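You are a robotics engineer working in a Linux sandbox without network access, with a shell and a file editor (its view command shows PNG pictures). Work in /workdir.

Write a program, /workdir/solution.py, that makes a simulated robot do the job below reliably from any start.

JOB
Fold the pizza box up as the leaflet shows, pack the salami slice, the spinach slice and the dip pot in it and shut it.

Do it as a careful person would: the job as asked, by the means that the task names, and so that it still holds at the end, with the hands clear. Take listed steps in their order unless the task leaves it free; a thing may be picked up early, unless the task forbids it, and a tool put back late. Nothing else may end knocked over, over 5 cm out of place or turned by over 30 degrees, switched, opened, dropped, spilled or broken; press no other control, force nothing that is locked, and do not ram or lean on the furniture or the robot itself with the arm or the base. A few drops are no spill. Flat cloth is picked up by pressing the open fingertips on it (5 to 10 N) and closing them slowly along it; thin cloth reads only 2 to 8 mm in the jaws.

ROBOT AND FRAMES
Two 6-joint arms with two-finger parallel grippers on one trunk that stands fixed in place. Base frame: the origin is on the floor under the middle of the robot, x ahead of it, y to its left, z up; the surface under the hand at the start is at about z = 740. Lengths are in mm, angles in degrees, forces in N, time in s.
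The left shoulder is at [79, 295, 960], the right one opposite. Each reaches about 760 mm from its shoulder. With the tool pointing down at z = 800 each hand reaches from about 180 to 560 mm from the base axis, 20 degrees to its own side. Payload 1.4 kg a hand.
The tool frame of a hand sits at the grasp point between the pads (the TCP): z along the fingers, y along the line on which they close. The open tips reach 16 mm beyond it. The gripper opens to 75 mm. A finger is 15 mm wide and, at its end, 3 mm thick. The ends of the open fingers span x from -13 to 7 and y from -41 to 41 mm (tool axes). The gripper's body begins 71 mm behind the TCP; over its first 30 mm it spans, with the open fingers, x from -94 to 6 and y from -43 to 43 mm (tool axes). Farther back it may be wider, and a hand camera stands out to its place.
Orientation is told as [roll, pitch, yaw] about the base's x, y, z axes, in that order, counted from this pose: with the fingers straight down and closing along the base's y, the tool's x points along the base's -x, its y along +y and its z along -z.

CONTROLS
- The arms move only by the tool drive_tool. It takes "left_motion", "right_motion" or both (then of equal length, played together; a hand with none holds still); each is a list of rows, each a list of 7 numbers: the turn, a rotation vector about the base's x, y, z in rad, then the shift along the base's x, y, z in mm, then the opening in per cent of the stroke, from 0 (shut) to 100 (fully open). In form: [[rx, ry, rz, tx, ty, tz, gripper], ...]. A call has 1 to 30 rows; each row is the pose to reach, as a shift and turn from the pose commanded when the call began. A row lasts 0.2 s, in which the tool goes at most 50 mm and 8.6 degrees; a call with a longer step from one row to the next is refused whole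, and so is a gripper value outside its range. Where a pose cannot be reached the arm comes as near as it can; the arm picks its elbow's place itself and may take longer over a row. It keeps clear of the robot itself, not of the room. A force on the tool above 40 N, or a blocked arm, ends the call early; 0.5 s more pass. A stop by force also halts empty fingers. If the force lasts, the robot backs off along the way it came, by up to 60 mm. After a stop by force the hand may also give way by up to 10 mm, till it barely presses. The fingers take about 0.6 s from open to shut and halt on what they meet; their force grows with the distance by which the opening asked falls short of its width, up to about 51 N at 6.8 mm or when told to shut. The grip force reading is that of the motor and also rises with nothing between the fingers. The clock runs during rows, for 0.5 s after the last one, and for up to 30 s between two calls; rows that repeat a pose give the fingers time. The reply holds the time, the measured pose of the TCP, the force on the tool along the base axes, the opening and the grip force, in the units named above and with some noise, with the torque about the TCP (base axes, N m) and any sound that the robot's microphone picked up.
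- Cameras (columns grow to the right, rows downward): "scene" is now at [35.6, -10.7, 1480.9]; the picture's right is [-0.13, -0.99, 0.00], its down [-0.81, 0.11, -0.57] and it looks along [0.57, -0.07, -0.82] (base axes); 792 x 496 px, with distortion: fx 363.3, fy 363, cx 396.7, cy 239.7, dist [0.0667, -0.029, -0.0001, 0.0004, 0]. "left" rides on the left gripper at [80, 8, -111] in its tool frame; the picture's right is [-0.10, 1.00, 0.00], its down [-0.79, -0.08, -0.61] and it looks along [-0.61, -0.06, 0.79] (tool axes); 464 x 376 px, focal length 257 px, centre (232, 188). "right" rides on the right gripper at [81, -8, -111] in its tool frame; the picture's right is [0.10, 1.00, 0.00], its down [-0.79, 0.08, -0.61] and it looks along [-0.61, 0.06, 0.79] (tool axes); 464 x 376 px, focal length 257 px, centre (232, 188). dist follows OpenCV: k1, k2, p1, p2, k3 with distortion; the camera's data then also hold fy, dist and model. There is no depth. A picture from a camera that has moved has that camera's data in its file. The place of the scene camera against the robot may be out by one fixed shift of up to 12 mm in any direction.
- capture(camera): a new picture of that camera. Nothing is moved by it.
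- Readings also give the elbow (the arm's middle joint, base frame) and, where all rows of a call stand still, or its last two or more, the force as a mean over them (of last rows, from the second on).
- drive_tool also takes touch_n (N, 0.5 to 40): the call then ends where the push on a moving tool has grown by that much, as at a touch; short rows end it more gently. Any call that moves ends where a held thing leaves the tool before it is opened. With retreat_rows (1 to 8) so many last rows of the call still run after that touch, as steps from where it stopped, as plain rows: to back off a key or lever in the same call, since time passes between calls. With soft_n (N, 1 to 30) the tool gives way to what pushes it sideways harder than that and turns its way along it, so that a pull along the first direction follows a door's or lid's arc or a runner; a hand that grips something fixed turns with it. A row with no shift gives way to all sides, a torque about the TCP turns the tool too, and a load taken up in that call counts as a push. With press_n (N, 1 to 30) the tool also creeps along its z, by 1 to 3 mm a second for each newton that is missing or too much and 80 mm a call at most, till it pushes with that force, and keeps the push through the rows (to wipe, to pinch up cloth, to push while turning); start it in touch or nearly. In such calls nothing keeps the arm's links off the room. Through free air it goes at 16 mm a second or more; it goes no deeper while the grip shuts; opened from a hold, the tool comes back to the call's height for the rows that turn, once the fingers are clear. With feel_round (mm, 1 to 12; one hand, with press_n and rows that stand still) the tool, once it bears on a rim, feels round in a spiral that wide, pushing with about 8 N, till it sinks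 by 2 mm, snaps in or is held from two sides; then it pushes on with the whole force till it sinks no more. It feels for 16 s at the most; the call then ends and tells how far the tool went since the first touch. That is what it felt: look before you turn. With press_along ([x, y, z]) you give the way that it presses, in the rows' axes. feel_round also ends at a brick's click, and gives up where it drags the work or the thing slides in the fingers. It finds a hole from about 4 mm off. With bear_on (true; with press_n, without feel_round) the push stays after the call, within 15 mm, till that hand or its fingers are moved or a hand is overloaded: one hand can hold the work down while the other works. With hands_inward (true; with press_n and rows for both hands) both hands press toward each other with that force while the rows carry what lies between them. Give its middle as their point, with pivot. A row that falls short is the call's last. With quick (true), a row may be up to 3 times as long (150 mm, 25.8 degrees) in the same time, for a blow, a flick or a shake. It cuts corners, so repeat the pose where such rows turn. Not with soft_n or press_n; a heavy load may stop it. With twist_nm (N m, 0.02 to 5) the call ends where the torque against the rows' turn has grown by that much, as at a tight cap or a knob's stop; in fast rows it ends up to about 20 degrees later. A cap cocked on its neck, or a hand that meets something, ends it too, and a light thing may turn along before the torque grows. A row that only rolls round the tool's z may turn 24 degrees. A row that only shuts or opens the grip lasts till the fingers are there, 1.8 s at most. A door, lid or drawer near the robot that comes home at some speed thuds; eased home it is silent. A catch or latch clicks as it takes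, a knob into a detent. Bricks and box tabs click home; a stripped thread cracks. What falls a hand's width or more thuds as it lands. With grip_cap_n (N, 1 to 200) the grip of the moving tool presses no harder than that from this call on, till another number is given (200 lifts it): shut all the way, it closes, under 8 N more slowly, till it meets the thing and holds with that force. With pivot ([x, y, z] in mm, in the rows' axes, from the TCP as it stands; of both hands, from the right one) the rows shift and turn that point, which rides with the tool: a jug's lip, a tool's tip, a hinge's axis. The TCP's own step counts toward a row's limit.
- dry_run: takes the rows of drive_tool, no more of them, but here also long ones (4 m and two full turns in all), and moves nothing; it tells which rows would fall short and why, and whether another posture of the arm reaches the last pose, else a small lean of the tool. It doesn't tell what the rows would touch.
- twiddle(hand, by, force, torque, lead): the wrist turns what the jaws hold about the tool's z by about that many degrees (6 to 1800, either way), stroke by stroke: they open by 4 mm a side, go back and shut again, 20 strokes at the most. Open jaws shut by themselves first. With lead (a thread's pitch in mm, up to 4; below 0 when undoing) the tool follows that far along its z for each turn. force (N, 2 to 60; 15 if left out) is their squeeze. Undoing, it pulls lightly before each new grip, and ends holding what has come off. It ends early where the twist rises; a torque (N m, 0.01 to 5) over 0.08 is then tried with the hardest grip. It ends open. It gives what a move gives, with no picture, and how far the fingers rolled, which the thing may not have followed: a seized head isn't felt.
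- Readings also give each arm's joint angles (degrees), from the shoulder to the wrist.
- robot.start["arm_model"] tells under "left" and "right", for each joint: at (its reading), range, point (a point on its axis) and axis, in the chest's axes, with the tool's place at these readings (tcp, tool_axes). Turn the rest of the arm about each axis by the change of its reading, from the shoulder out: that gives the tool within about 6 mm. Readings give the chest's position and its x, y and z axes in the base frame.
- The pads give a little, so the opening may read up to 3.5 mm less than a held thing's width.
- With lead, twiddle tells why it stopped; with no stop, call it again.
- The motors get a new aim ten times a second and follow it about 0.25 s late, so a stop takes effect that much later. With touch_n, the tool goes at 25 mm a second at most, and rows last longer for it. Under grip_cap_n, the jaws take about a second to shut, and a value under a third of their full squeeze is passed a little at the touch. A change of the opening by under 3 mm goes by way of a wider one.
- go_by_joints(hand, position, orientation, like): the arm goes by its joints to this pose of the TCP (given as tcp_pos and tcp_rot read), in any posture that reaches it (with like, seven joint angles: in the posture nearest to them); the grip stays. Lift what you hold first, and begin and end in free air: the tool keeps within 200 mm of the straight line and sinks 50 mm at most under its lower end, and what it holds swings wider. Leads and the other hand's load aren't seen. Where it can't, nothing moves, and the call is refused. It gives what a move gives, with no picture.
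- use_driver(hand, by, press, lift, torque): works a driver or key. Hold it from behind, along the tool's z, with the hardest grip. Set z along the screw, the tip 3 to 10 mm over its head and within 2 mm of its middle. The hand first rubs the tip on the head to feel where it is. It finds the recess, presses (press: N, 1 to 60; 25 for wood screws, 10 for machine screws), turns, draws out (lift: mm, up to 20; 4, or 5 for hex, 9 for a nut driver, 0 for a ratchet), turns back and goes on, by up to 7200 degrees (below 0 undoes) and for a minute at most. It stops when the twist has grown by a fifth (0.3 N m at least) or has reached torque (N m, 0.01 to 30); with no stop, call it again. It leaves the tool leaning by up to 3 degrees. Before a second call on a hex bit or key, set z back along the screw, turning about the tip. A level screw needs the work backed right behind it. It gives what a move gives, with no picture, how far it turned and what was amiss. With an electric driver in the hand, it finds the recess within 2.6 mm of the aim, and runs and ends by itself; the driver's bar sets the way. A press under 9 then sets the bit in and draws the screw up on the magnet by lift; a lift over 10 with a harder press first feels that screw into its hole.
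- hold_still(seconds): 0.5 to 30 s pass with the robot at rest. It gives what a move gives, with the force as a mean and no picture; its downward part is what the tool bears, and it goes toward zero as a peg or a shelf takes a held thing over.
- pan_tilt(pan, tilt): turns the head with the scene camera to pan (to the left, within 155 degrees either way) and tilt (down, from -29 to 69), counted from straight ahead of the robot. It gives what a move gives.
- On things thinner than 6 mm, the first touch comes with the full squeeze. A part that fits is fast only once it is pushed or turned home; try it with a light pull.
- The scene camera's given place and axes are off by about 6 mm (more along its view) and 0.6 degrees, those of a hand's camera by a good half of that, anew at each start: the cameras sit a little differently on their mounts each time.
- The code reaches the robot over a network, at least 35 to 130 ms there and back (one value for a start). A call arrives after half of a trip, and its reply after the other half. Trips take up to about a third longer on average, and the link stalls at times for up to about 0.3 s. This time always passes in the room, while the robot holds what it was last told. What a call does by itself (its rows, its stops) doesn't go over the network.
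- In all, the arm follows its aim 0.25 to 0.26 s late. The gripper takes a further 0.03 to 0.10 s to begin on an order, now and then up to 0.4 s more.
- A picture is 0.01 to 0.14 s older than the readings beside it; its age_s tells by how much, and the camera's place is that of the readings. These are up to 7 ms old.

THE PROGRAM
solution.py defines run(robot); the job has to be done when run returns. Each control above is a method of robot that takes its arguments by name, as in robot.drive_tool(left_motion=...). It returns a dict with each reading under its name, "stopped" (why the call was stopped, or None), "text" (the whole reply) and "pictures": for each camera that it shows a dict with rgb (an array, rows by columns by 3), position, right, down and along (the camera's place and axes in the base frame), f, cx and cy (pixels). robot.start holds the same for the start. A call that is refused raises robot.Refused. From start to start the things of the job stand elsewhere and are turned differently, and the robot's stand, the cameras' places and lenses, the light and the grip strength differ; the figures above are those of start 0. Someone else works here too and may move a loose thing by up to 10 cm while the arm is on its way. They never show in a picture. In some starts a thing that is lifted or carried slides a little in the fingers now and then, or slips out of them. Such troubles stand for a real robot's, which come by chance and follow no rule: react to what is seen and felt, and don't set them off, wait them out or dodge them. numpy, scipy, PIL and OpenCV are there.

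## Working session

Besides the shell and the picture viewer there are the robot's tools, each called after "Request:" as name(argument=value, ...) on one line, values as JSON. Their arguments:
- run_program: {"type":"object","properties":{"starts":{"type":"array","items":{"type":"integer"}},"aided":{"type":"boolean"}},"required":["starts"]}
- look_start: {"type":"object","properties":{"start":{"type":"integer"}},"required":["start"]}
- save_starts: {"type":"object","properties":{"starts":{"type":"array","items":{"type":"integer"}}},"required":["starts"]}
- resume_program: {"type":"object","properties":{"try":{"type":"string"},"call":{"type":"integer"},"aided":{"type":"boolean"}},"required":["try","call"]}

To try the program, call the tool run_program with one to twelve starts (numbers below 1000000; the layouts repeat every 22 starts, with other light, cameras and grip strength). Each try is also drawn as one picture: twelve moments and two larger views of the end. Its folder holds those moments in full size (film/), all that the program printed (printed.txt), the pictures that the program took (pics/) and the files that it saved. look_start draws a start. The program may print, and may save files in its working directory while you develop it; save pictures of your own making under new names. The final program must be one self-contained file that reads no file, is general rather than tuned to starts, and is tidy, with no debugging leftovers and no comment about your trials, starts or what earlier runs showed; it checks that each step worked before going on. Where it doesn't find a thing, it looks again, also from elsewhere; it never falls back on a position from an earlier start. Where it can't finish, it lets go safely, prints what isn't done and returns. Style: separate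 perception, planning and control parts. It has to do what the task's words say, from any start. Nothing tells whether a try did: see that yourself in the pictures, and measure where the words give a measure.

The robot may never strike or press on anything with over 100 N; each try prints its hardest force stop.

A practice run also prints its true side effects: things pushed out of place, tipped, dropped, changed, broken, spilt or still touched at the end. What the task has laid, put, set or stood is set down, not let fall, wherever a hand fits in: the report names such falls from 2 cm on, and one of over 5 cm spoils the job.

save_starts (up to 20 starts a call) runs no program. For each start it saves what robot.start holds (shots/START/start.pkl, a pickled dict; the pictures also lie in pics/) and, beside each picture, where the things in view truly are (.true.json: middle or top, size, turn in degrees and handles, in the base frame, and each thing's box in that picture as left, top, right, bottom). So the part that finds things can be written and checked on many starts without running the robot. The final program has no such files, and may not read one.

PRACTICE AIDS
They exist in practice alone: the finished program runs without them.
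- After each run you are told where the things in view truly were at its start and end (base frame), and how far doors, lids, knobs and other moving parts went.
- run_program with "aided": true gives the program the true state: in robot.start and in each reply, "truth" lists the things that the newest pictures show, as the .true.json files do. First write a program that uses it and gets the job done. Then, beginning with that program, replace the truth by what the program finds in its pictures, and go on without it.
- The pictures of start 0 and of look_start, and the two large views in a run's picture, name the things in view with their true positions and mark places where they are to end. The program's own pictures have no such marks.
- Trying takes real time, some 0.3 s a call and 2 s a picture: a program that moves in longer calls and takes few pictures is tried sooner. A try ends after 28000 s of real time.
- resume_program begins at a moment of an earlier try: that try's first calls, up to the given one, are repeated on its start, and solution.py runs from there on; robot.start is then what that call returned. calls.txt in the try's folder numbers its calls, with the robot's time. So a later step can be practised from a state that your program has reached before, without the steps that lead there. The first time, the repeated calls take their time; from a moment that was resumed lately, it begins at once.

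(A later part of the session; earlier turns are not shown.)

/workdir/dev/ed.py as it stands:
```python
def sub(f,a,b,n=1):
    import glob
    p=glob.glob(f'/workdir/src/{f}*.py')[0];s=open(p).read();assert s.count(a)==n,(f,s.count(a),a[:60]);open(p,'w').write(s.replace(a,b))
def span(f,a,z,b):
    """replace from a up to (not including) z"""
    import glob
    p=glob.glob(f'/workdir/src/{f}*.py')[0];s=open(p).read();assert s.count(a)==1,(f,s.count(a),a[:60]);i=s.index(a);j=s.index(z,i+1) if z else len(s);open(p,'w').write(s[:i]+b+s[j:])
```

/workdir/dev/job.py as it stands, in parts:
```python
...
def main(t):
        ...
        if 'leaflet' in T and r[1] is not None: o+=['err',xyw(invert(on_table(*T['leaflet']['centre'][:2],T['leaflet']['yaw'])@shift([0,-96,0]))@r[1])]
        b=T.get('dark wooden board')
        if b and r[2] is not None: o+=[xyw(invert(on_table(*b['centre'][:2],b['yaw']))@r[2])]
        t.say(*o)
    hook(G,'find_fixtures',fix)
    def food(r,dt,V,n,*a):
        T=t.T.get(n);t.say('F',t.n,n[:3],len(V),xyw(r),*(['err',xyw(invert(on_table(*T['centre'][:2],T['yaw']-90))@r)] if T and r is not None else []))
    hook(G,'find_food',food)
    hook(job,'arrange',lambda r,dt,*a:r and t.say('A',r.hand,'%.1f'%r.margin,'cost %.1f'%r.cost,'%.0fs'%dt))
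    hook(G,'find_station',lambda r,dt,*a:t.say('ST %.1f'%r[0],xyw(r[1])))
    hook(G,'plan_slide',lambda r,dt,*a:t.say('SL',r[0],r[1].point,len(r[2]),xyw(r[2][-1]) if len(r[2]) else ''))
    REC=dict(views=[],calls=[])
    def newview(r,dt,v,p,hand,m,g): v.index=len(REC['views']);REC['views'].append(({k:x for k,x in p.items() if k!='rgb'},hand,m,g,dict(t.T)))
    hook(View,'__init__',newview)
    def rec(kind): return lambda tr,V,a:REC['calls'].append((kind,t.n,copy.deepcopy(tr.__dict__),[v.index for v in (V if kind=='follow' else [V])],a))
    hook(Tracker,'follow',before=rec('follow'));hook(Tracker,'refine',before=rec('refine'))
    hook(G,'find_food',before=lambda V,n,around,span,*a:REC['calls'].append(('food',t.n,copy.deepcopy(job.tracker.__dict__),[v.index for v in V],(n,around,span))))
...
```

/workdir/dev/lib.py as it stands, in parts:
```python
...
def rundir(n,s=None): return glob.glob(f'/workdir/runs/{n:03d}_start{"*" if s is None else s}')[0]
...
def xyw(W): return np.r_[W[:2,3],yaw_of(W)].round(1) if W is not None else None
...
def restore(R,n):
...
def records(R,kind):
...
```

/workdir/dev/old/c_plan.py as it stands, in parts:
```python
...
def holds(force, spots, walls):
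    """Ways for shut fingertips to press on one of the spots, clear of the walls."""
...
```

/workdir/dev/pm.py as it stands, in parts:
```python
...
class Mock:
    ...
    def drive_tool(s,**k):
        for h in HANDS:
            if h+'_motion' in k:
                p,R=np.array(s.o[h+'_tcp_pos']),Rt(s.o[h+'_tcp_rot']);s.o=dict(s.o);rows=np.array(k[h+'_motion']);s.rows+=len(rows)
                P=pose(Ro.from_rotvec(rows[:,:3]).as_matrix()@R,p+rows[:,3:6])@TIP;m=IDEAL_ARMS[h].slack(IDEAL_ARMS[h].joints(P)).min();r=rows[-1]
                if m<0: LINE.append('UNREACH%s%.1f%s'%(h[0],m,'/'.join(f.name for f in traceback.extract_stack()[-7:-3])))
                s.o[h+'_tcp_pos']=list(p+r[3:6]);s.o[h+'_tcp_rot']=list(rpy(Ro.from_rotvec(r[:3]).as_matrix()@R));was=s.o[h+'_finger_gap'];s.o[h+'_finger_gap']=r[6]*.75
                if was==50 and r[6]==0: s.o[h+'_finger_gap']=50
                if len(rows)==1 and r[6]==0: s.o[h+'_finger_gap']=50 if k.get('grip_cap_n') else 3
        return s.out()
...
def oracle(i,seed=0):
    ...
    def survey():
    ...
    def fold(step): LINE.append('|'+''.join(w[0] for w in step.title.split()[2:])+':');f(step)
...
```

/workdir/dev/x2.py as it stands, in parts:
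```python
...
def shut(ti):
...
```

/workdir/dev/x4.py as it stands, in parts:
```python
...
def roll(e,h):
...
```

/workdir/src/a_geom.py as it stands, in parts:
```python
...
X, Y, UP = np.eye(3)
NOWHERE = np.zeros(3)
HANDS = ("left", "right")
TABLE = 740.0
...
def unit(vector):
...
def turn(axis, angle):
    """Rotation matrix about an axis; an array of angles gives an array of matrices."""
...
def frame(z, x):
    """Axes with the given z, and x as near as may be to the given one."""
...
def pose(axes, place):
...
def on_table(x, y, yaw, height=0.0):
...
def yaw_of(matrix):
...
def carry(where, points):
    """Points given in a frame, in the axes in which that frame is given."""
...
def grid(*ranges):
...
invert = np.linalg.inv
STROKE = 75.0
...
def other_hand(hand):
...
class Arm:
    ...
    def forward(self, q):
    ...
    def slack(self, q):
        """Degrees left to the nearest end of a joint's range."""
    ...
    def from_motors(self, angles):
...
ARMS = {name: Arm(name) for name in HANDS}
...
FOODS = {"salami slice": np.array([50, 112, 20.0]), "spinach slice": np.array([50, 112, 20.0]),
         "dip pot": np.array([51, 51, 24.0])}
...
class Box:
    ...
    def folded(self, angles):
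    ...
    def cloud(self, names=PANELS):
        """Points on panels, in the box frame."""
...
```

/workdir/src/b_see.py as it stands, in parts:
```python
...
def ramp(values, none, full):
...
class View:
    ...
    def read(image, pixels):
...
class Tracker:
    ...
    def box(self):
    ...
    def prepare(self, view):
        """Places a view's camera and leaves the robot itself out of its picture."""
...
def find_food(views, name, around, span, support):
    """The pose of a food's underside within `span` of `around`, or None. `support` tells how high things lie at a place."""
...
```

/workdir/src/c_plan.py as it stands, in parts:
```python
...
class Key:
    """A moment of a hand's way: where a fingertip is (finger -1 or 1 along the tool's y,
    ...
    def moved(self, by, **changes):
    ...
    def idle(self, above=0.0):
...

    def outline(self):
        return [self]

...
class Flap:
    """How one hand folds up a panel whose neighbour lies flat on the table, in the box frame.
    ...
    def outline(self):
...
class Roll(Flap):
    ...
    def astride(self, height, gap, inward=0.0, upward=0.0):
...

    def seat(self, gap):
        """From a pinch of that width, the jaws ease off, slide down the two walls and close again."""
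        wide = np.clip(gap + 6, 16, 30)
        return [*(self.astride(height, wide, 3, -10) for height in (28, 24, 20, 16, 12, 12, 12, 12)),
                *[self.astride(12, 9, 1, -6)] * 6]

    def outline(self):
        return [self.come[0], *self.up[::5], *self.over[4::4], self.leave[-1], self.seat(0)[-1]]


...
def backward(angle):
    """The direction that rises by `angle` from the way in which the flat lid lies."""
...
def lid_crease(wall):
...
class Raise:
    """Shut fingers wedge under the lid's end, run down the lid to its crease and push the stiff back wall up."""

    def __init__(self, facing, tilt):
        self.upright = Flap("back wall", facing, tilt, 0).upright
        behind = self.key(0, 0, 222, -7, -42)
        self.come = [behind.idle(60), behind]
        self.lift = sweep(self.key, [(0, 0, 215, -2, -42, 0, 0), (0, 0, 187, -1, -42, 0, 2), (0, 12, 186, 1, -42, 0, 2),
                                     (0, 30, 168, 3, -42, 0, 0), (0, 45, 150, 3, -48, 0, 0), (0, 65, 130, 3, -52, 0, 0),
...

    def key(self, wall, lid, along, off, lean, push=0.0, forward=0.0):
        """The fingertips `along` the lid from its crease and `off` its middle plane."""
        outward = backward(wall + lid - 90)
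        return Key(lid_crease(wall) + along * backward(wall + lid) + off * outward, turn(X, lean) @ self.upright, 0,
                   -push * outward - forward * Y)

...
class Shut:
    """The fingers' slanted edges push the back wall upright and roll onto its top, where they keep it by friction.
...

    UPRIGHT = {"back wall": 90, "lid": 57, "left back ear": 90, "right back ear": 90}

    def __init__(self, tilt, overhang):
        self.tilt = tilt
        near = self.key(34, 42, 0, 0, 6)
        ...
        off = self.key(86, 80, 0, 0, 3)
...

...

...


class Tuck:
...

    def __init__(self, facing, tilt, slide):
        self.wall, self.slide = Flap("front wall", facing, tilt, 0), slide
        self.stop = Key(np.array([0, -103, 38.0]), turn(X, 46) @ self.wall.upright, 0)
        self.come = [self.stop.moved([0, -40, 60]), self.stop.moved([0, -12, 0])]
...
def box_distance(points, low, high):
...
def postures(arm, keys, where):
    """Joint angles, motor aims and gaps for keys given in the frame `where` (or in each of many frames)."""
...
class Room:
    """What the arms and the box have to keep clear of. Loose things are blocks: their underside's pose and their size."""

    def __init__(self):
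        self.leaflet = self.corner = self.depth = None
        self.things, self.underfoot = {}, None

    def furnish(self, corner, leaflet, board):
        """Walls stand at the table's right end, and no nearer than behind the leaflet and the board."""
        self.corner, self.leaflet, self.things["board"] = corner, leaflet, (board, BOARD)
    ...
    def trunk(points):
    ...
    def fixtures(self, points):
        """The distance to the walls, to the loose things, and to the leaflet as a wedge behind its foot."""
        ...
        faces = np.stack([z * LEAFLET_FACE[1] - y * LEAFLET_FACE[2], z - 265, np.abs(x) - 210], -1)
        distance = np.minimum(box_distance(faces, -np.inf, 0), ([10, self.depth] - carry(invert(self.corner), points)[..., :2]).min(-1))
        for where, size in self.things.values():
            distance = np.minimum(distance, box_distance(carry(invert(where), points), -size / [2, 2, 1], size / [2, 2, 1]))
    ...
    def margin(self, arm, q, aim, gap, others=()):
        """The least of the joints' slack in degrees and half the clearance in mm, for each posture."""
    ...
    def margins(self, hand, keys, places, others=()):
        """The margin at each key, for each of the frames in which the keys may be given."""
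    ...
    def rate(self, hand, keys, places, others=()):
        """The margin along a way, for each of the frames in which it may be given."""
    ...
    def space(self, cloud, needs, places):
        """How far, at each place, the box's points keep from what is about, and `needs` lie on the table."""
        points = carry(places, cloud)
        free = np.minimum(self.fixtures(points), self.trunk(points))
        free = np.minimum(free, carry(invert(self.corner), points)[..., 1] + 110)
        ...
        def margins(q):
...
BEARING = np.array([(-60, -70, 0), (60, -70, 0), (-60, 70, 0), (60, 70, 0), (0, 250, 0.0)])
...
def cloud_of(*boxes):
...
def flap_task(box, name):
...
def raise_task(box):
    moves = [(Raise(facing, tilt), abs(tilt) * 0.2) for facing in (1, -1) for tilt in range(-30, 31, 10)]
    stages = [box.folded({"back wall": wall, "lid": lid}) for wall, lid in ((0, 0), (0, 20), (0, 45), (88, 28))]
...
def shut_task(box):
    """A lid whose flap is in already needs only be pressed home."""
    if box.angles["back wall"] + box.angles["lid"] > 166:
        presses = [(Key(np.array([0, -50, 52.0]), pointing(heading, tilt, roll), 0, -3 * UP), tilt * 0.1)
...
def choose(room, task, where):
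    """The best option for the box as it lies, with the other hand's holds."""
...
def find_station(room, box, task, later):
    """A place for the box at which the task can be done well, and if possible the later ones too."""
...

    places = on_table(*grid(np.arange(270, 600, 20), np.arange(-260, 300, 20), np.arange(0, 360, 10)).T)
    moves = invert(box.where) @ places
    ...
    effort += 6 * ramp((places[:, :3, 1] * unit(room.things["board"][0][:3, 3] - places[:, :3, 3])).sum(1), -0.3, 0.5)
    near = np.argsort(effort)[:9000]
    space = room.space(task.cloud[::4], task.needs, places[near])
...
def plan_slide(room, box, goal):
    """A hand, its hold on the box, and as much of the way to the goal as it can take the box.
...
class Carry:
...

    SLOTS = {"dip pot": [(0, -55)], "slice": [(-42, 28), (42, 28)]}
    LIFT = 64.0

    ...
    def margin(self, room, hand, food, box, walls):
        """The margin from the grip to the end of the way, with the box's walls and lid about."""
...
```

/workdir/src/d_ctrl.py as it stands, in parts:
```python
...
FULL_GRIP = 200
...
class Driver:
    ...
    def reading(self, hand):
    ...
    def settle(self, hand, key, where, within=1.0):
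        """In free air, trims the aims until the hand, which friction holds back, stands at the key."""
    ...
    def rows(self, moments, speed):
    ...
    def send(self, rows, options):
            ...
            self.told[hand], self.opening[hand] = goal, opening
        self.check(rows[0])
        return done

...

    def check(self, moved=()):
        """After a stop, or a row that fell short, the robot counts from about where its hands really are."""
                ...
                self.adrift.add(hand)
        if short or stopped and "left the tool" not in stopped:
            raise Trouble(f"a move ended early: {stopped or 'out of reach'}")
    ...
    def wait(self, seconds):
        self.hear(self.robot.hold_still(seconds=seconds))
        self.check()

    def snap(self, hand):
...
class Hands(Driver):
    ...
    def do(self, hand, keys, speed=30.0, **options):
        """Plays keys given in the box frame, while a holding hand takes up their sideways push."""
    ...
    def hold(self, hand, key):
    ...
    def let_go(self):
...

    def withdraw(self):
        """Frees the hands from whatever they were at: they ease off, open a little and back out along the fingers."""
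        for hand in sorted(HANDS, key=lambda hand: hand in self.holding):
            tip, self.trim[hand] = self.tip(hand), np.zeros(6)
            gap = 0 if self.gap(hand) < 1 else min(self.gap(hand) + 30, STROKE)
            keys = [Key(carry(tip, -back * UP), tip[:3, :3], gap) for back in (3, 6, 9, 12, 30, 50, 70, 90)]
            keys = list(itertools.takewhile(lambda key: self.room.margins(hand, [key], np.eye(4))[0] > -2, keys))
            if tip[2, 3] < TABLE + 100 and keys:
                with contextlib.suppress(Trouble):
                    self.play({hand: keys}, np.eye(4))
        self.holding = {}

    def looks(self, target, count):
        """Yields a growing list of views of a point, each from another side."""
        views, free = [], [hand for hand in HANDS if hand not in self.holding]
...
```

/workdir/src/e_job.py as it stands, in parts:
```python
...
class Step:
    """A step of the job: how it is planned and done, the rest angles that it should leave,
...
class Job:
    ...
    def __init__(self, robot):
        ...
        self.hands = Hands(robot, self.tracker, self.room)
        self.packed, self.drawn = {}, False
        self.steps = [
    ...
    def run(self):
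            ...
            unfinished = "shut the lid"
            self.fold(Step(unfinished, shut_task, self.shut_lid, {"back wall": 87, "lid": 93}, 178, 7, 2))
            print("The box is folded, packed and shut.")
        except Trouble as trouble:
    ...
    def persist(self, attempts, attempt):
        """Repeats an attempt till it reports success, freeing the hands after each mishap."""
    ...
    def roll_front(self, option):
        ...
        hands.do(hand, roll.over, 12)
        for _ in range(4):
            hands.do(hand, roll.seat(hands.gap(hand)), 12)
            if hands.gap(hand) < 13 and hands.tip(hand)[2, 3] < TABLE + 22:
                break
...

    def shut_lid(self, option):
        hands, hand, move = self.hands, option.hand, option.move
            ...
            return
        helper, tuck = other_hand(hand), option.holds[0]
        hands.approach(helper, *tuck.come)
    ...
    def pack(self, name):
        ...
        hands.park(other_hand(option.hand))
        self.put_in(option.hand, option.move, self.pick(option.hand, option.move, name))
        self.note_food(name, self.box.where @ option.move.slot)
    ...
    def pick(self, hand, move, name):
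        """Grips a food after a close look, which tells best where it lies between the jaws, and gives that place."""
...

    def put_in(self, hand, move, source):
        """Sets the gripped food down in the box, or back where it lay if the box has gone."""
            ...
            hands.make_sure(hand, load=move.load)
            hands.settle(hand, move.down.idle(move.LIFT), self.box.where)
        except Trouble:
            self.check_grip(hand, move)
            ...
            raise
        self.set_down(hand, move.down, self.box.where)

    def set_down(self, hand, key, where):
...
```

View /tmp/a.png

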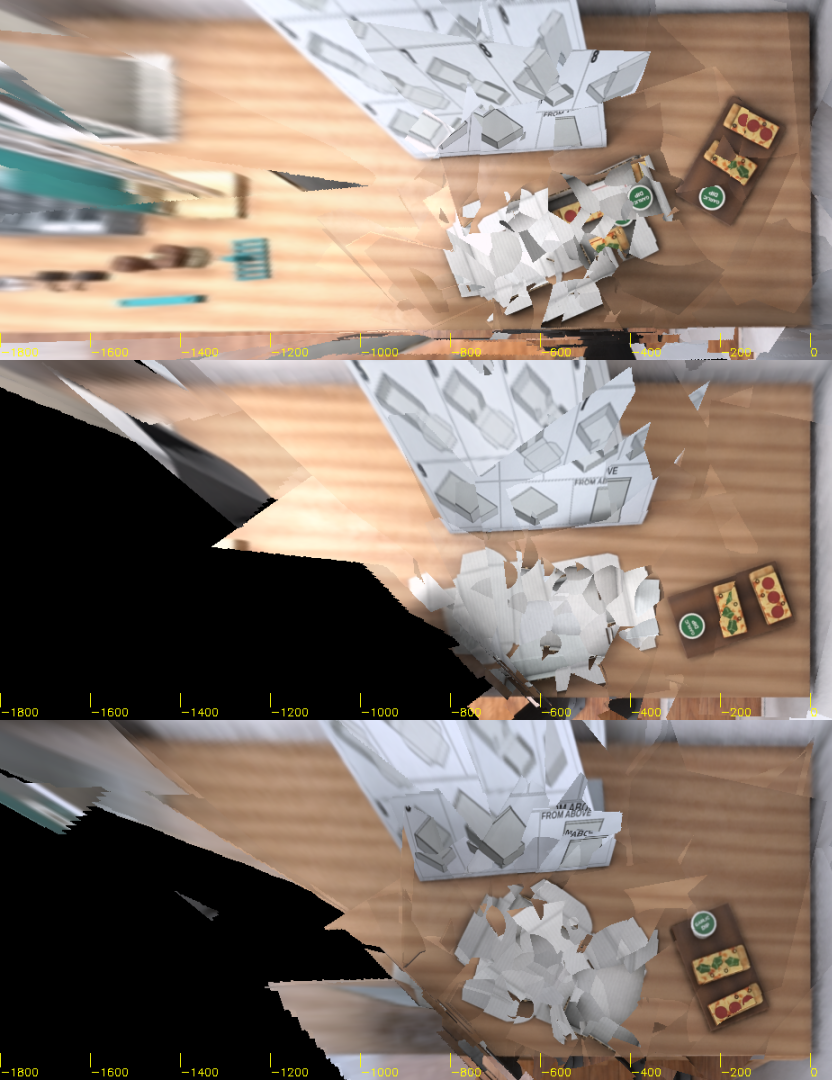

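```bash
cd /workdir/dev; python3 - <<'E'
from ed import *
# control
sub('d','        self.check(rows[0])\n','        self.check()\n')
span('d','    def check(self, moved=()):','        if short or stopped and "left the tool"','''    def check(self):
        """After a stop, or a row that fell short, the robot counts from about where its hands really are."""
        stopped, short = self.reply["stopped"] or "", [hand for hand in HANDS if f"{hand} hand out of reach" in self.reply["text"]]
        for hand in HANDS if stopped else short:
            self.told[hand] = self.reading(hand)
            self.adrift.add(hand)
''')
span('d','    def withdraw(self):','    def looks(','''    def withdraw(self):
        """Frees the hands, a holding one last: each eases off, opens and backs out along its fingers."""
        for hand in sorted(HANDS, key=lambda hand: hand in self.holding):
            self.holding.pop(hand, None)
            self.trim[hand] = np.zeros(6)
            for height in (140, 40):
                tip, gap = invert(self.tracker.box.where) @ self.tip(hand), STROKE * (self.gap(hand) > 1)
                keys = [Key(carry(tip, -back * UP), tip[:3, :3], gap) for back in (2, 4, 6, 8, 10, 12, 30, 50, 70, 90)]
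                keys = list(itertools.takewhile(lambda key: self.room.margins(hand, [key], self.tracker.box.where)[0] > -4, keys))
                if tip[2, 3] < height and keys:
                    with contextlib.suppress(Trouble):
                        self.do(hand, keys, grip_cap_n=FULL_GRIP)

''')
# planning
span('c','    def seat(self, gap):','    def outline(self):\n        return [self.come[0], *self.up','''    def seat(self, gap, height):
        """From a pinch of that width and height, the jaws ease off, slide down the two walls and close again."""
        wide, low = np.clip(max(gap + 6, height - 15), 16, 30), max(12, height - 22)
        return [*(self.astride(low + above, wide, 3, -10) for above in (16, 12, 8, 4, 0, 0, 0, 0)),
                *[self.astride(low, 9, 1, -6)] * 6]

''')
sub('c','self.seat(0)[-1]','self.seat(0, 0)[-1]')
sub('e','''        for _ in range(4):
            hands.do(hand, roll.seat(hands.gap(hand)), 12)
''','''        for _ in range(6):
            with contextlib.suppress(Trouble):
                hands.do(hand, roll.seat(hands.gap(hand), hands.tip(hand)[2, 3] - TABLE), 12)
''')
sub('c','''        distance = np.minimum(box_distance(faces, -np.inf, 0), ([10, self.depth] - carry(invert(self.corner), points)[..., :2]).min(-1))
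''','''        within = -box_distance(carry(invert(self.corner), points)[..., :2], [-self.LENGTH, -np.inf], [10, self.depth])
        distance = np.minimum(box_distance(faces, -np.inf, 0), within)
''')
sub('c','''and their size."""

    def __init__(self):
        self.leaflet = self.corner''','''and their size."""

    LENGTH = 1190.0

    def __init__(self):
        self.leaflet = self.corner''')
sub('c','''        """Walls stand at the table's right end, and no nearer than behind the leaflet and the board."""''','''        """The work keeps within LENGTH of the wall at the table's right end, and before the backs of the leaflet and the board."""''')
sub('c','free = np.minimum(self.fixtures(points), self.trunk(points))','free = np.minimum(self.fixtures(points), self.trunk(points) + 6 * (cloud[:, 2] < 54))')
sub('c','LIFT = 64.0','LIFT = 78.0')
sub('c','np.arange(270, 600, 20), np.arange(-260, 300, 20)','np.arange(210, 600, 20), np.arange(-260, 380, 20)')
sub('c','near = np.argsort(effort)[:9000]','near = np.argsort(effort)[:11000]')
E
cat > q.py <<'E'
from lib import *
for s in (37,38):
    R=rundir(88,s)
    for n,t,views,a in records(R,'refine'):
        if n<750: continue
        v=views()[0]
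        if not 44<v.gaps[v.hand]<56: continue
        name=max(FOODS,key=lambda f:v.T[f]['centre'][2]);T=v.T[name];tip=ARMS[v.hand].forward(ARMS[v.hand].from_motors(v.motors[v.hand]))
        h=tip[2,3]-TABLE-5;W=on_table(*T['centre'][:2],T['yaw']-90,h)
        for dy in (-12,10):
            r=find_food([v],name,W@on_table(0,dy,2,-TABLE),24,lambda _:h);print(n,name[:3],'h %.0f true %.0f'%(h,T['centre'][2]-TABLE-FOODS[name][2]/2),T.get('tilt'),'zdir',(W[:3,:3].T@tip[:3,2]),None if r is None else xyw(invert(W)@r))
E
./py q.py
```

```text
762 dip h 62 true 65 0 zdir [-0.  0. -1.] [-4.5  2.9  2. ]
762 dip h 62 true 65 0 zdir [-0.  0. -1.] [-5.8  2.8  2. ]
819 spi h 67 true 62 1 zdir [ 0.01 -0.   -1.  ] [   3.6   -1.9 -178.4]
819 spi h 67 true 62 1 zdir [ 0.01 -0.   -1.  ] [  2.3  -1.2 176.8]
842 sal h 61 true 61 1 zdir [ 0.07  0.17 -0.98] None
842 sal h 61 true 61 1 zdir [ 0.07  0.17 -0.98] [-3.6  3.1 -0.8]
826 sal h 66 true 67 2 zdir [-0.09  0.17 -0.98] [  -1.2    1.  -179.6]
826 sal h 66 true 67 2 zdir [-0.09  0.17 -0.98] [-0.8  4.6  2.4]
847 spi h 64 true 57 6 zdir [-0.16 -0.   -0.99] [1.6 2.  2. ]
847 spi h 64 true 57 6 zdir [-0.16 -0.   -0.99] [  0.4  -3.  180. ]
868 dip h 63 true 60 1 zdir [-0.47 -0.05 -0.88] [-0.4 -1.   2. ]
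868 dip h 63 true 60 1 zdir [-0.47 -0.05 -0.88] [-0.7 -0.   2. ]
```

```bash
cd /workdir/dev; python3 - <<'E'
from ed import *
sub('e','self.put_in(option.hand, option.move, self.pick(option.hand, option.move, name))','self.put_in(option.hand, option.move, name, self.pick(option.hand, option.move, name))')
sub('e','''    def put_in(self, hand, move, source):''','''    def slippage(self, hand, move, name):
        """How far the gripped food is seen to lie along the pads from where it should, in its own frame."""
        meant, along = self.hands.tip(hand) @ invert(move.grasp.tip()), unit(np.cross(move.grasp.axes[:, 1], UP))
        seen = find_food([self.tracker.prepare(self.hands.snap(hand))], name, meant, 24, lambda _: meant[2, 3] - TABLE)
        return NOWHERE if seen is None else along * np.clip(along @ carry(invert(meant), seen[:3, 3]), -25, 25)

    def put_in(self, hand, move, name, source):''')
sub('e','''            hands.settle(hand, move.down.idle(move.LIFT), self.box.where)
''','''            down = move.down.moved(-move.slot[:3, :3] @ self.slippage(hand, move, name))
            hands.do(hand, [down.idle(move.LIFT), down.idle(62)], 15)
            hands.settle(hand, down.idle(62), self.box.where)
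''')
sub('e','self.set_down(hand, move.down, self.box.where)','self.set_down(hand, down, self.box.where)')
sub('c','SLOTS = {"dip pot": [(0, -55)], "slice": [(-42, 28), (42, 28)]}','SLOTS = {"dip pot": [(0, -54)], "slice": [(-43, 29), (43, 29)]}')
# shut check by touch
sub('e','''            self.fold(Step(unfinished, shut_task, self.shut_lid, {"back wall": 87, "lid": 93}, 178, 7, 2))
''','''            self.persist(4, self.shut)
''')
span('e','''    def shut_lid(self, option):''','        helper, tuck = other_hand(hand), option.holds[0]','''    def shut(self):
        """True once the lid has been felt to lie level with the walls, and is seen to stay down."""
        self.lid_height = np.inf
        self.fold(Step("shut the lid", shut_task, self.shut_lid, {"back wall": 87, "lid": 93}, Shut.TUCKED, 5, 2))
        return self.lid_height < 58

    def shut_lid(self, option):
        hands, hand, move = self.hands, option.hand, option.move
        if not option.holds:
            hands.hold(hand, move)
            hands.wait(25)
            self.lid_height = hands.tip(hand)[2, 3] - TABLE
            hands.let_go()
            return
''')
sub('e','self.packed, self.drawn = {}, False','self.packed, self.drawn, self.lid_height = {}, False, np.inf')
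sub('c','''"left back ear": 90, "right back ear": 90}

    def __init__(self, tilt, overhang):''','''"left back ear": 90, "right back ear": 90}
    TUCKED = 166.0

    def __init__(self, tilt, overhang):''')
sub('c','box.angles["lid"] > 166:','box.angles["lid"] >= Shut.TUCKED:')
E
cat > q.py <<'E'
from lib import *
t,room,S=restore(rundir(88,26),517);box=t.box
task=flap_task(box,'lid flap');t0=time.time();m,g=find_station(room,box,task,[]);print(m,xyw(g),time.time()-t0)
h,k,p=plan_slide(room,box,g);print(h,k.point,len(p))
for s,n in ((22,641),(25,714),(35,829),(28,823)):
    t,room,S=restore(rundir(88,s),n);box=t.box;task=raise_task(box);t0=time.time();m,g=find_station(room,box,task,[]);print(s,m,xyw(g),time.time()-t0)
E
./py q.py
```

```text
12.082614130060108 [210. 320.  30.] 5.01868200302124
left [92.26  0.   31.49] 9
22 1.8959456060151467 [410.  80.  30.] 5.169897079467773
25 3.193555698196633 [410.  80.  30.] 4.864678621292114
35 5.3940257629705215 [410. 100.  30.] 5.327910900115967
28 5.094127901296531 [450. 140.  40.] 4.542833089828491
```

```bash
cd /workdir/dev; python3 - <<'E'
from ed import *
sub('c','''    def __init__(self, facing, tilt):
        self.upright = Flap("back wall", facing, tilt, 0).upright
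''','''    def __init__(self, facing, tilt, slide):
        self.upright, self.slide = Flap("back wall", facing, tilt, 0).upright, slide
''')
sub('c','''        outward = backward(wall + lid - 90)
        return Key(lid_crease(wall) + along * backward(wall + lid) + off * outward, turn''','''        outward, aside = backward(wall + lid - 90), self.slide * ramp(along, 20, 110) * X
        return Key(lid_crease(wall) + along * backward(wall + lid) + off * outward + aside, turn''')
sub('c','''    moves = [(Raise(facing, tilt), abs(tilt) * 0.2) for facing in (1, -1) for tilt in range(-30, 31, 10)]''','''    moves = [(Raise(facing, tilt, slide), abs(tilt) * 0.2 + abs(slide) * 0.03)
             for facing in (1, -1) for tilt in range(-30, 31, 10) for slide in (-45, 0, 45)]''')
E
cat > q.py <<'E'
from lib import *
for s,n in ((22,641),(25,714),(35,829),(28,823)):
    t,room,S=restore(rundir(88,s),n);box=t.box;task=raise_task(box);t0=time.time();m,g=find_station(room,box,task,[]);o=choose(room,task,g);print(s,round(m,1),xyw(g),o.cost,o.move.slide,room.margins(o.hand,o.keys,g).round())
E
./py q.py; (nohup ./py pm.py 9 11 12 14 17 18 19 4 > /tmp/pm0.txt 2>&1 &); (nohup ./py pm.py 8 0 6 1 20 21 10 5 7 > /tmp/pm1.txt 2>&1 &); sleep 420; cat /tmp/pm0.txt /tmp/pm1.txt | sed 's/ROUTE-[0-9]*(-[^ ]*//g' | cut -c1-600
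```

```text
22 1.9 [410.  80.  30.] 2.0 0 [ 6.  2.  7.  4.  9. 17.  6.  2.  8. 16. 19. 13.]
25 3.0 [410.  80.  30.] 1.3499999999999999 45 [ 5.  3.  4. 13. 17. 17. 17. 11. 13. 18. 18. 12.]
35 8.9 [450. -20.  20.] 7.35 45 [16. 11. 16. 16. 17. 17. 17.  9. 11. 18. 17. 12.]
28 5.1 [450. 140.  40.] 2.0 0 [ 8.  5.  6.  9. 15. 16. 12.  6. 11. 17. 17.  9.]
9 |ls: l12 l8 |rs: l17 l17 |iw: l18 |lfe: r9 |rfe: l6 |fw: r14 |lbe: ST10[430,60,30] SLl9p l9 |rbe: l10 |lf: l10 l9 |llw: l12 l10 |rlw: l17 l15 |l: ST9[430,80,20] SLl9p l5  |dip: r12 |spi: r8 |spi: r8 |spi: r8 |spi: r8 |spi: r8 |spi: r8 |spi: r8 |spi: r8 |spi: r8 "Not done: pack the spinach slice, and what comes after it (the food is not in the jaws)." calls 291 rows 3223 t 49
11 |ls: l9 l10 |rs: l18 l18 |iw: l14 |lfe: r14 |rfe: l8 |fw: r14 |lbe: ST15[410,40,20] SLl9p l15 |rbe: l9 |lf: l11 l12 |llw: l10 l8 |rlw: l13 l16 |l: ST8[410,60,20] SLl9p l8  |dip: r9 |dip: r9 |dip: r9 |dip: r9 |dip: r9 |dip: r9 |dip: r9 |dip: r9 |dip: r9 "Not done: pack the dip pot, and what comes after it (the food is not in the jaws)." calls 280 rows 3096 t 56
12 |ls: l17 l17 |rs: l18 l18 |iw: l17 |lfe: r15 |rfe: l13 |fw: ST13[330,120,30] SLl9p r12 |lbe: ST8[430,40,30] SLl9p l10 |rbe: l10 |lf: l9 l9 |llw: l8 l9 |rlw: l12 l11 |l: ST2[430,100,30] SLl9p ST2[430,100,30] l2  |dip: r12 |dip: r12 |dip: r12 |dip: r12 |dip: r12 |dip: r12 |dip: r12 |dip: r12 |dip: r12 "Not done: pack the dip pot, and what comes after it (the food is not in the jaws)." calls 287 rows 3182 t 91
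14 |ls: ST17[370,180,60] SLl9 l17 l17 |rs: l19 l18 |iw: l15 |lfe: r16 |rfe: l11 |fw: ST7[390,80,30] SLl9p r7 ROUTE-3(16,-3)approach/go |lbe: l6 |rbe: l10 |lf: ST16[450,60,20] SLl9p l17 l16 |llw: l13 l10 |rlw: l14 l13 |l: l12  |sal: r10 |sal: r10 |sal: r10 |sal: r10 |sal: r10 |sal: r10 |sal: r10 |sal: r10 |sal: r10 "Not done: pack the salami slice, and what comes after it (the food is not in the jaws)." calls 295 rows 3417 t 74
17 |ls: l16 l15 |rs: l6 l7 |iw: ST10[370,160,50] SLl9p l15 |lfe: r13 |rfe: l19 |fw: ST9[370,100,20] SLl9p r7 |lbe: l7 |rbe: l14 |lf: ST13[410,20,10] SLl9p l11 l13 |llw: l10 l9 |rlw: l13 l11 |l: ST8[410,0,10] SLl9p l7  |dip: r12 |spi: ST-4[350,100,20] NONE DRAGr22 |spi: ST7[410,160,20] SLl9p r7 |spi: r7 |spi: r7 |spi: r7 |spi: r7 |spi: r7 |spi: r7 |spi: r7 "Not done: pack the spinach slice, and what comes after it (the food is not in the jaws)." calls 307 rows 3580 t 100
8 |ls: l17 l17 |rs: l18 l18 |iw: l5 |lfe: r16 |rfe: l8 |fw: ST10[390,180,40] SLl9p r7 |lbe: ST9[450,60,40] SLl9p r10 |rbe: l8 |lf: l6 l7 |llw: l11 l11 |rlw: l9 l11 |l: ST5[410,100,30] SLl9p l5 |dip: l10 |spi: ST-3[390,200,30] NONE DRAGr22 |spi: ST8[390,40,30] SLl9p r8 |spi: r8 |spi: r8 |spi: r8 |spi: r8 |spi: r8 |spi: r8 |spi: r8 "Not done: pack the spinach slice, and what comes after it (the food is not in the jaws)." calls 306 rows 3568 t 66
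0 |ls: l16 l16 |rs: l13 l12 |iw: l18 |lfe: r13 |rfe: l16 |fw: r12 |lbe: ST8[450,80,50] SLl9p r9 |rbe: l12 |lf: ST12[290,320,30] SLl9p l12 l10 |llw: ST9[230,340,20] SLl9p l10 l7 |rlw: l12 l16 |l: ST7[410,-40,10] SLl9p ST7[410,-40,10] SLl9p ST7[410,-40,10] SLl9p l6  |sal: ST9[350,60,20] SLl9p r9 |sal: r9 |sal: r9 |sal: r9 |sal: r9 |sal: r9 |sal: r9 |sal: r9 |sal: r9 "Not done: pack the salami slice, and what comes after it (the food is not in the jaws)." calls 312 rows 3579 t 93
6 |ls: l18 l18 |rs: l16 l16 |iw: l15 |lfe: r12 |rfe: l7 |fw: ST9[370,100,20] SLl9p r10 |lbe: ST15[410,40,20] SLl9p l15 |rbe: l9 |lf: l11 l14 |llw: l5 ST9[410,20,10] SLl9p l10 |rlw: l15 l14 |l: ST5[450,140,40] SLl9p l4  |sal: ST8[410,100,30] SLl9p r8 UNREACHr-2.2persist/withdraw/do/play |sal: r8 UNREACHr-1.2pack/pack/pick/travel UNREACHr-2.2persist/withdraw/do/play |sal: r8 UNREACHr-1.2pack/pack/pick/travel UNREACHr-2.2persist/withdraw/do/play |sal: r8 UNREACHr-1.2pack/pack/pick/travel UNREACHr-2.2persist/withdraw/do/play |sal: r8 UNREACHr-1.2pack/pack/pick/travel UNREACHr-2.2persist/withdraw/d
1 |ls: l17 l17 |rs: l11 l12 |iw: l14 |lfe: r13 |rfe: ST11[310,80,60] SLl9p l11 |fw: r7 |lbe: ST10[450,100,60] SLl9p r10 |rbe: l18 |lf: ST9[410,100,20] SLl9p l9 l12 |llw: l10 l11 |rlw: l13 l13 |l: l8 |sal: r7 |sal: r7 |sal: r7 |sal: r7 |sal: r7 |sal: r7 |sal: r7 |sal: r7 |sal: r7 "Not done: pack the salami slice, and what comes after it (the food is not in the jaws)." calls 277 rows 3078 t 63
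```

```bash
cd /workdir/dev; pkill -f pm.py; python3 - <<'E'
from ed import *
sub('c','''    def __init__(self, facing, tilt, slide):
        self.upright, self.slide = Flap("back wall", facing, tilt, 0).upright, slide
''','''    def __init__(self, facing, tilt, slide, swing):
        self.upright, self.slide, self.swing = Flap("back wall", facing, tilt, 0).upright, slide, turn(UP, swing)
''')
sub('c','''+ aside, turn(X, lean) @ self.upright, 0,
                   -push * outward - forward * Y)''','''+ aside,
                   self.swing @ turn(X, lean) @ self.upright, 0, -push * outward - forward * Y)''')
sub('c','''    moves = [(Raise(facing, tilt, slide), abs(tilt) * 0.2 + abs(slide) * 0.03)
             for facing in (1, -1) for tilt in range(-30, 31, 10) for slide in (-45, 0, 45)]''','''    moves = [(Raise(*way), np.abs(way) @ [0, 0.2, 0.03, 0.1])
             for way in grid((1, -1), range(-20, 21, 10), (-45, 0, 45), (-20, 0, 20))]''')
sub('d','''                keys = list(itertools.takewhile(lambda key: self.room.margins(hand, [key], self.tracker.box.where)[0] > -4, keys))
''','''                q, aim, gaps = postures(ARMS[hand], keys, self.tracker.box.where)
                keys = keys[:np.cumprod((ARMS[hand].slack(aim) > 1) & (self.room.margin(ARMS[hand], q, aim, gaps) > -4)).sum()]
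''')
s=open('pm.py').read().replace("if len(rows)==1 and r[6]==0:","elif len(rows)==1 and r[6]==0:");open('pm.py','w').write(s)
E
cat > rs.py <<'E'
from pm import *
for i in map(int,sys.argv[1:]):
    job,m=oracle(i);job.survey();box=job.box
    for s in job.steps[:-1]: box=box.folded(s.leaves)
    box=replace(box,where=on_table(400,60,25)) if job.room.space(box.cloud(),BEARING,on_table(400,60,25))>0 else box
    task=raise_task(box);t0=time.time();mm,g=find_station(job.room,box,task,[]);o=choose(job.room,task,g)
    print(i,round(mm,1),xyw(g),'cost %.1f'%o.cost,o.move.slide,round(yaw_of(pose(o.move.swing,NOWHERE))),job.room.margins(o.hand,o.keys,g).round().astype(int),'%.0fs'%(time.time()-t0),flush=True)
E
(./py rs.py 0 1 2 3 4 5 6 7 8 9 10 > /tmp/a.txt 2>&1 &); ./py rs.py 11 12 13 14 15 16 17 18 19 20 21 > /tmp/b.txt 2>&1; sleep 10; cat /tmp/a.txt /tmp/b.txt
```

```text
0 6.5 [390.  80.  20.] cost 4.0 0.0 20 [ 9  7  8  6 11 16  8  9 15 17 17 16] 10s
1 10.6 [410. 100.  20.] cost 0.0 0.0 0 [18 15 11 13 17 16 17 18 18 18 18 13] 14s
2 8.7 [410.  20.  20.] cost 3.4 45.0 20 [10  9 13 16 16 16 16 19 18 17 16 15] 11s
3 6.4 [410. 140.  30.] cost 4.0 0.0 20 [15 13  7 12 15 15  6 10 12 17 17 16] 9s
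4 -inf [450. 140.  50.] cost 2.0 0.0 20 [-24 -33 -14  -1   2   4  -2  -2   1   3  16 -10] 9s
5 6.4 [410. 140.  30.] cost 4.0 0.0 20 [15 13  7 12 15 15  6 10 12 17 17 16] 13s
6 6.4 [410. 140.  30.] cost 4.0 0.0 20 [15 13  7 12 15 15  6 10 12 17 17 16] 11s
7 6.8 [390. 120.  20.] cost 0.0 0.0 0 [18 10  8 11 16 16 13 11 17 18 17 12] 11s
8 6.4 [410. 140.  30.] cost 4.0 0.0 20 [15 13  7 12 15 15  6 10 12 17 17 16] 12s
9 8.0 [370.  60.  10.] cost 2.0 0.0 20 [ 9  9 11 14 15 15 14 16 16 16 17 16] 13s
10 7.7 [470. 140.  40.] cost 1.3 45.0 0 [ 9  8  8 10 12 15  9 18 18 17 17 13] 8s
11 7.8 [410.  60.  20.] cost 0.0 0.0 0 [ 8  8  8 14 16 16 17 19 18 18 17 11] 12s
12 6.4 [410. 140.  30.] cost 4.0 0.0 20 [15 13  7 12 14 15  6  9 12 17 17 16] 13s
13 8.1 [390. 100.  20.] cost 4.0 0.0 20 [18 17  8 10 12 16 10 15 17 17 17 16] 13s
14 11.0 [410.  80.  20.] cost 0.0 0.0 0 [18 18 11 16 16 16 17 19 18 18 18 17] 17s
15 8.5 [390.  60.  10.] cost 0.0 0.0 0 [18 19 18 17 17 17 18 20 19 19 18 18] 16s
16 11.0 [410.  80.  20.] cost 0.0 0.0 0 [18 18 11 16 16 16 17 19 18 18 18 17] 24s
17 7.7 [470. 140.  40.] cost 1.3 45.0 0 [ 9  8  8  9 16 16 13 18 18 17 17 13] 13s
18 2.4 [470.   0.  30.] cost 7.3 45.0 20 [ 5  4 12 13 15 15 15  6 12 17 16  2] 10s
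19 9.9 [410. -20.  10.] cost 6.0 0.0 20 [10 10 15 15 15 15 15 18 18 17 16 14] 10s
20 11.0 [410.  80.  20.] cost 0.0 0.0 0 [18 18 11 16 16 16 17 19 18 18 18 17] 16s
21 7.1 [390. 160.  20.] cost 0.0 0.0 0 [13 18 17 15 17 17 13 14 18 18 17 12] 10s
```

```bash
cd /workdir/dev; cat > q.py <<'E'
from pm import *
def scan(room,task,tag,n=6):
    places = on_table(*grid(np.arange(210, 700, 20), np.arange(-300, 400, 20), np.arange(0, 360, 10)).T)
    sp=np.concatenate([room.space(task.cloud[::4],task.needs,p) for p in np.array_split(places,20)]);ok=sp>6;P=places[ok]
    r=np.max([room.rate(o.hand,o.keys,P) for o in task.options],0);print(tag,ok.sum(),(r>4).sum(),end=': ')
    for _ in range(n):
        k=r.argmax();print(xyw(P[k]).astype(int),'%.0f/%.0f s%.0f'%(r[k],choose(room,task,P[k]).margin,sp[ok][k]),end=' | ');o=invert(P[k])@P;r[np.hypot(o[:,0,3],o[:,1,3])+2*abs(yaw_of(o))<60]=-99
    print(flush=True)
if __name__=='__main__':
  for i in map(int,sys.argv[1:]):
    job,m=oracle(i);job.survey();box=job.box;room=job.room
    for s in job.steps[:-1]: box=box.folded(s.leaves)
    task=raise_task(box);task.needs=np.vstack([BEARING[:4],[(0,140,0)]]);scan(room,task,'full')
    for o in task.options: o.keys=o.keys[4:-1]
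    task.cloud=cloud_of(*[box.folded({"back wall": wall, "lid": lid}) for wall, lid in ((0, 45), (88, 28))]);scan(room,task,'wall')
    scan(room,shut_task(box.folded({'back wall':35,'lid':40})),'shut')
E
(./py q.py 18 > /tmp/a.txt &) ; ./py q.py 4; sleep 8; cat /tmp/a.txt
```

```text
full 79 43: [ 270  180 -170] 19/13 s14 | [ 250  240 -170] 18/10 s7 | [310 220 180] 17/7 s16 | [330 160 180] 16/9 s9 | [350 200 170] 16/6 s8 | [410 140 160] 11/5 s8 | 
wall 883 411: [ 290  260 -150] 20/3 s12 | [ 210  280 -130] 20/-3 s10 | [ 290  240 -170] 20/11 s15 | [ 250  280 -160] 20/6 s12 | [ 270  300 -140] 20/-0 s6 | [ 250  240 -140] 20/-1 s12 | 
shut 1823 265: [ 310  120 -160] 15/-2 s38 | [ 350  100 -170] 15/10 s15 | [350  60 180] 15/10 s14 | [ 270  140 -170] 15/-inf s14 | [330 120 170] 15/2 s46 | [390  80 160] 15/-inf s9 | 
full 697 212: [ 250  300 -150] 20/-1 s12 | [670 100 120] 19/-inf s14 | [350 140 180] 19/13 s20 | [690 -20  60] 19/-inf s11 | [ 290  180 -170] 19/14 s29 | [ 270  260 -170] 18/11 s14 | 
```

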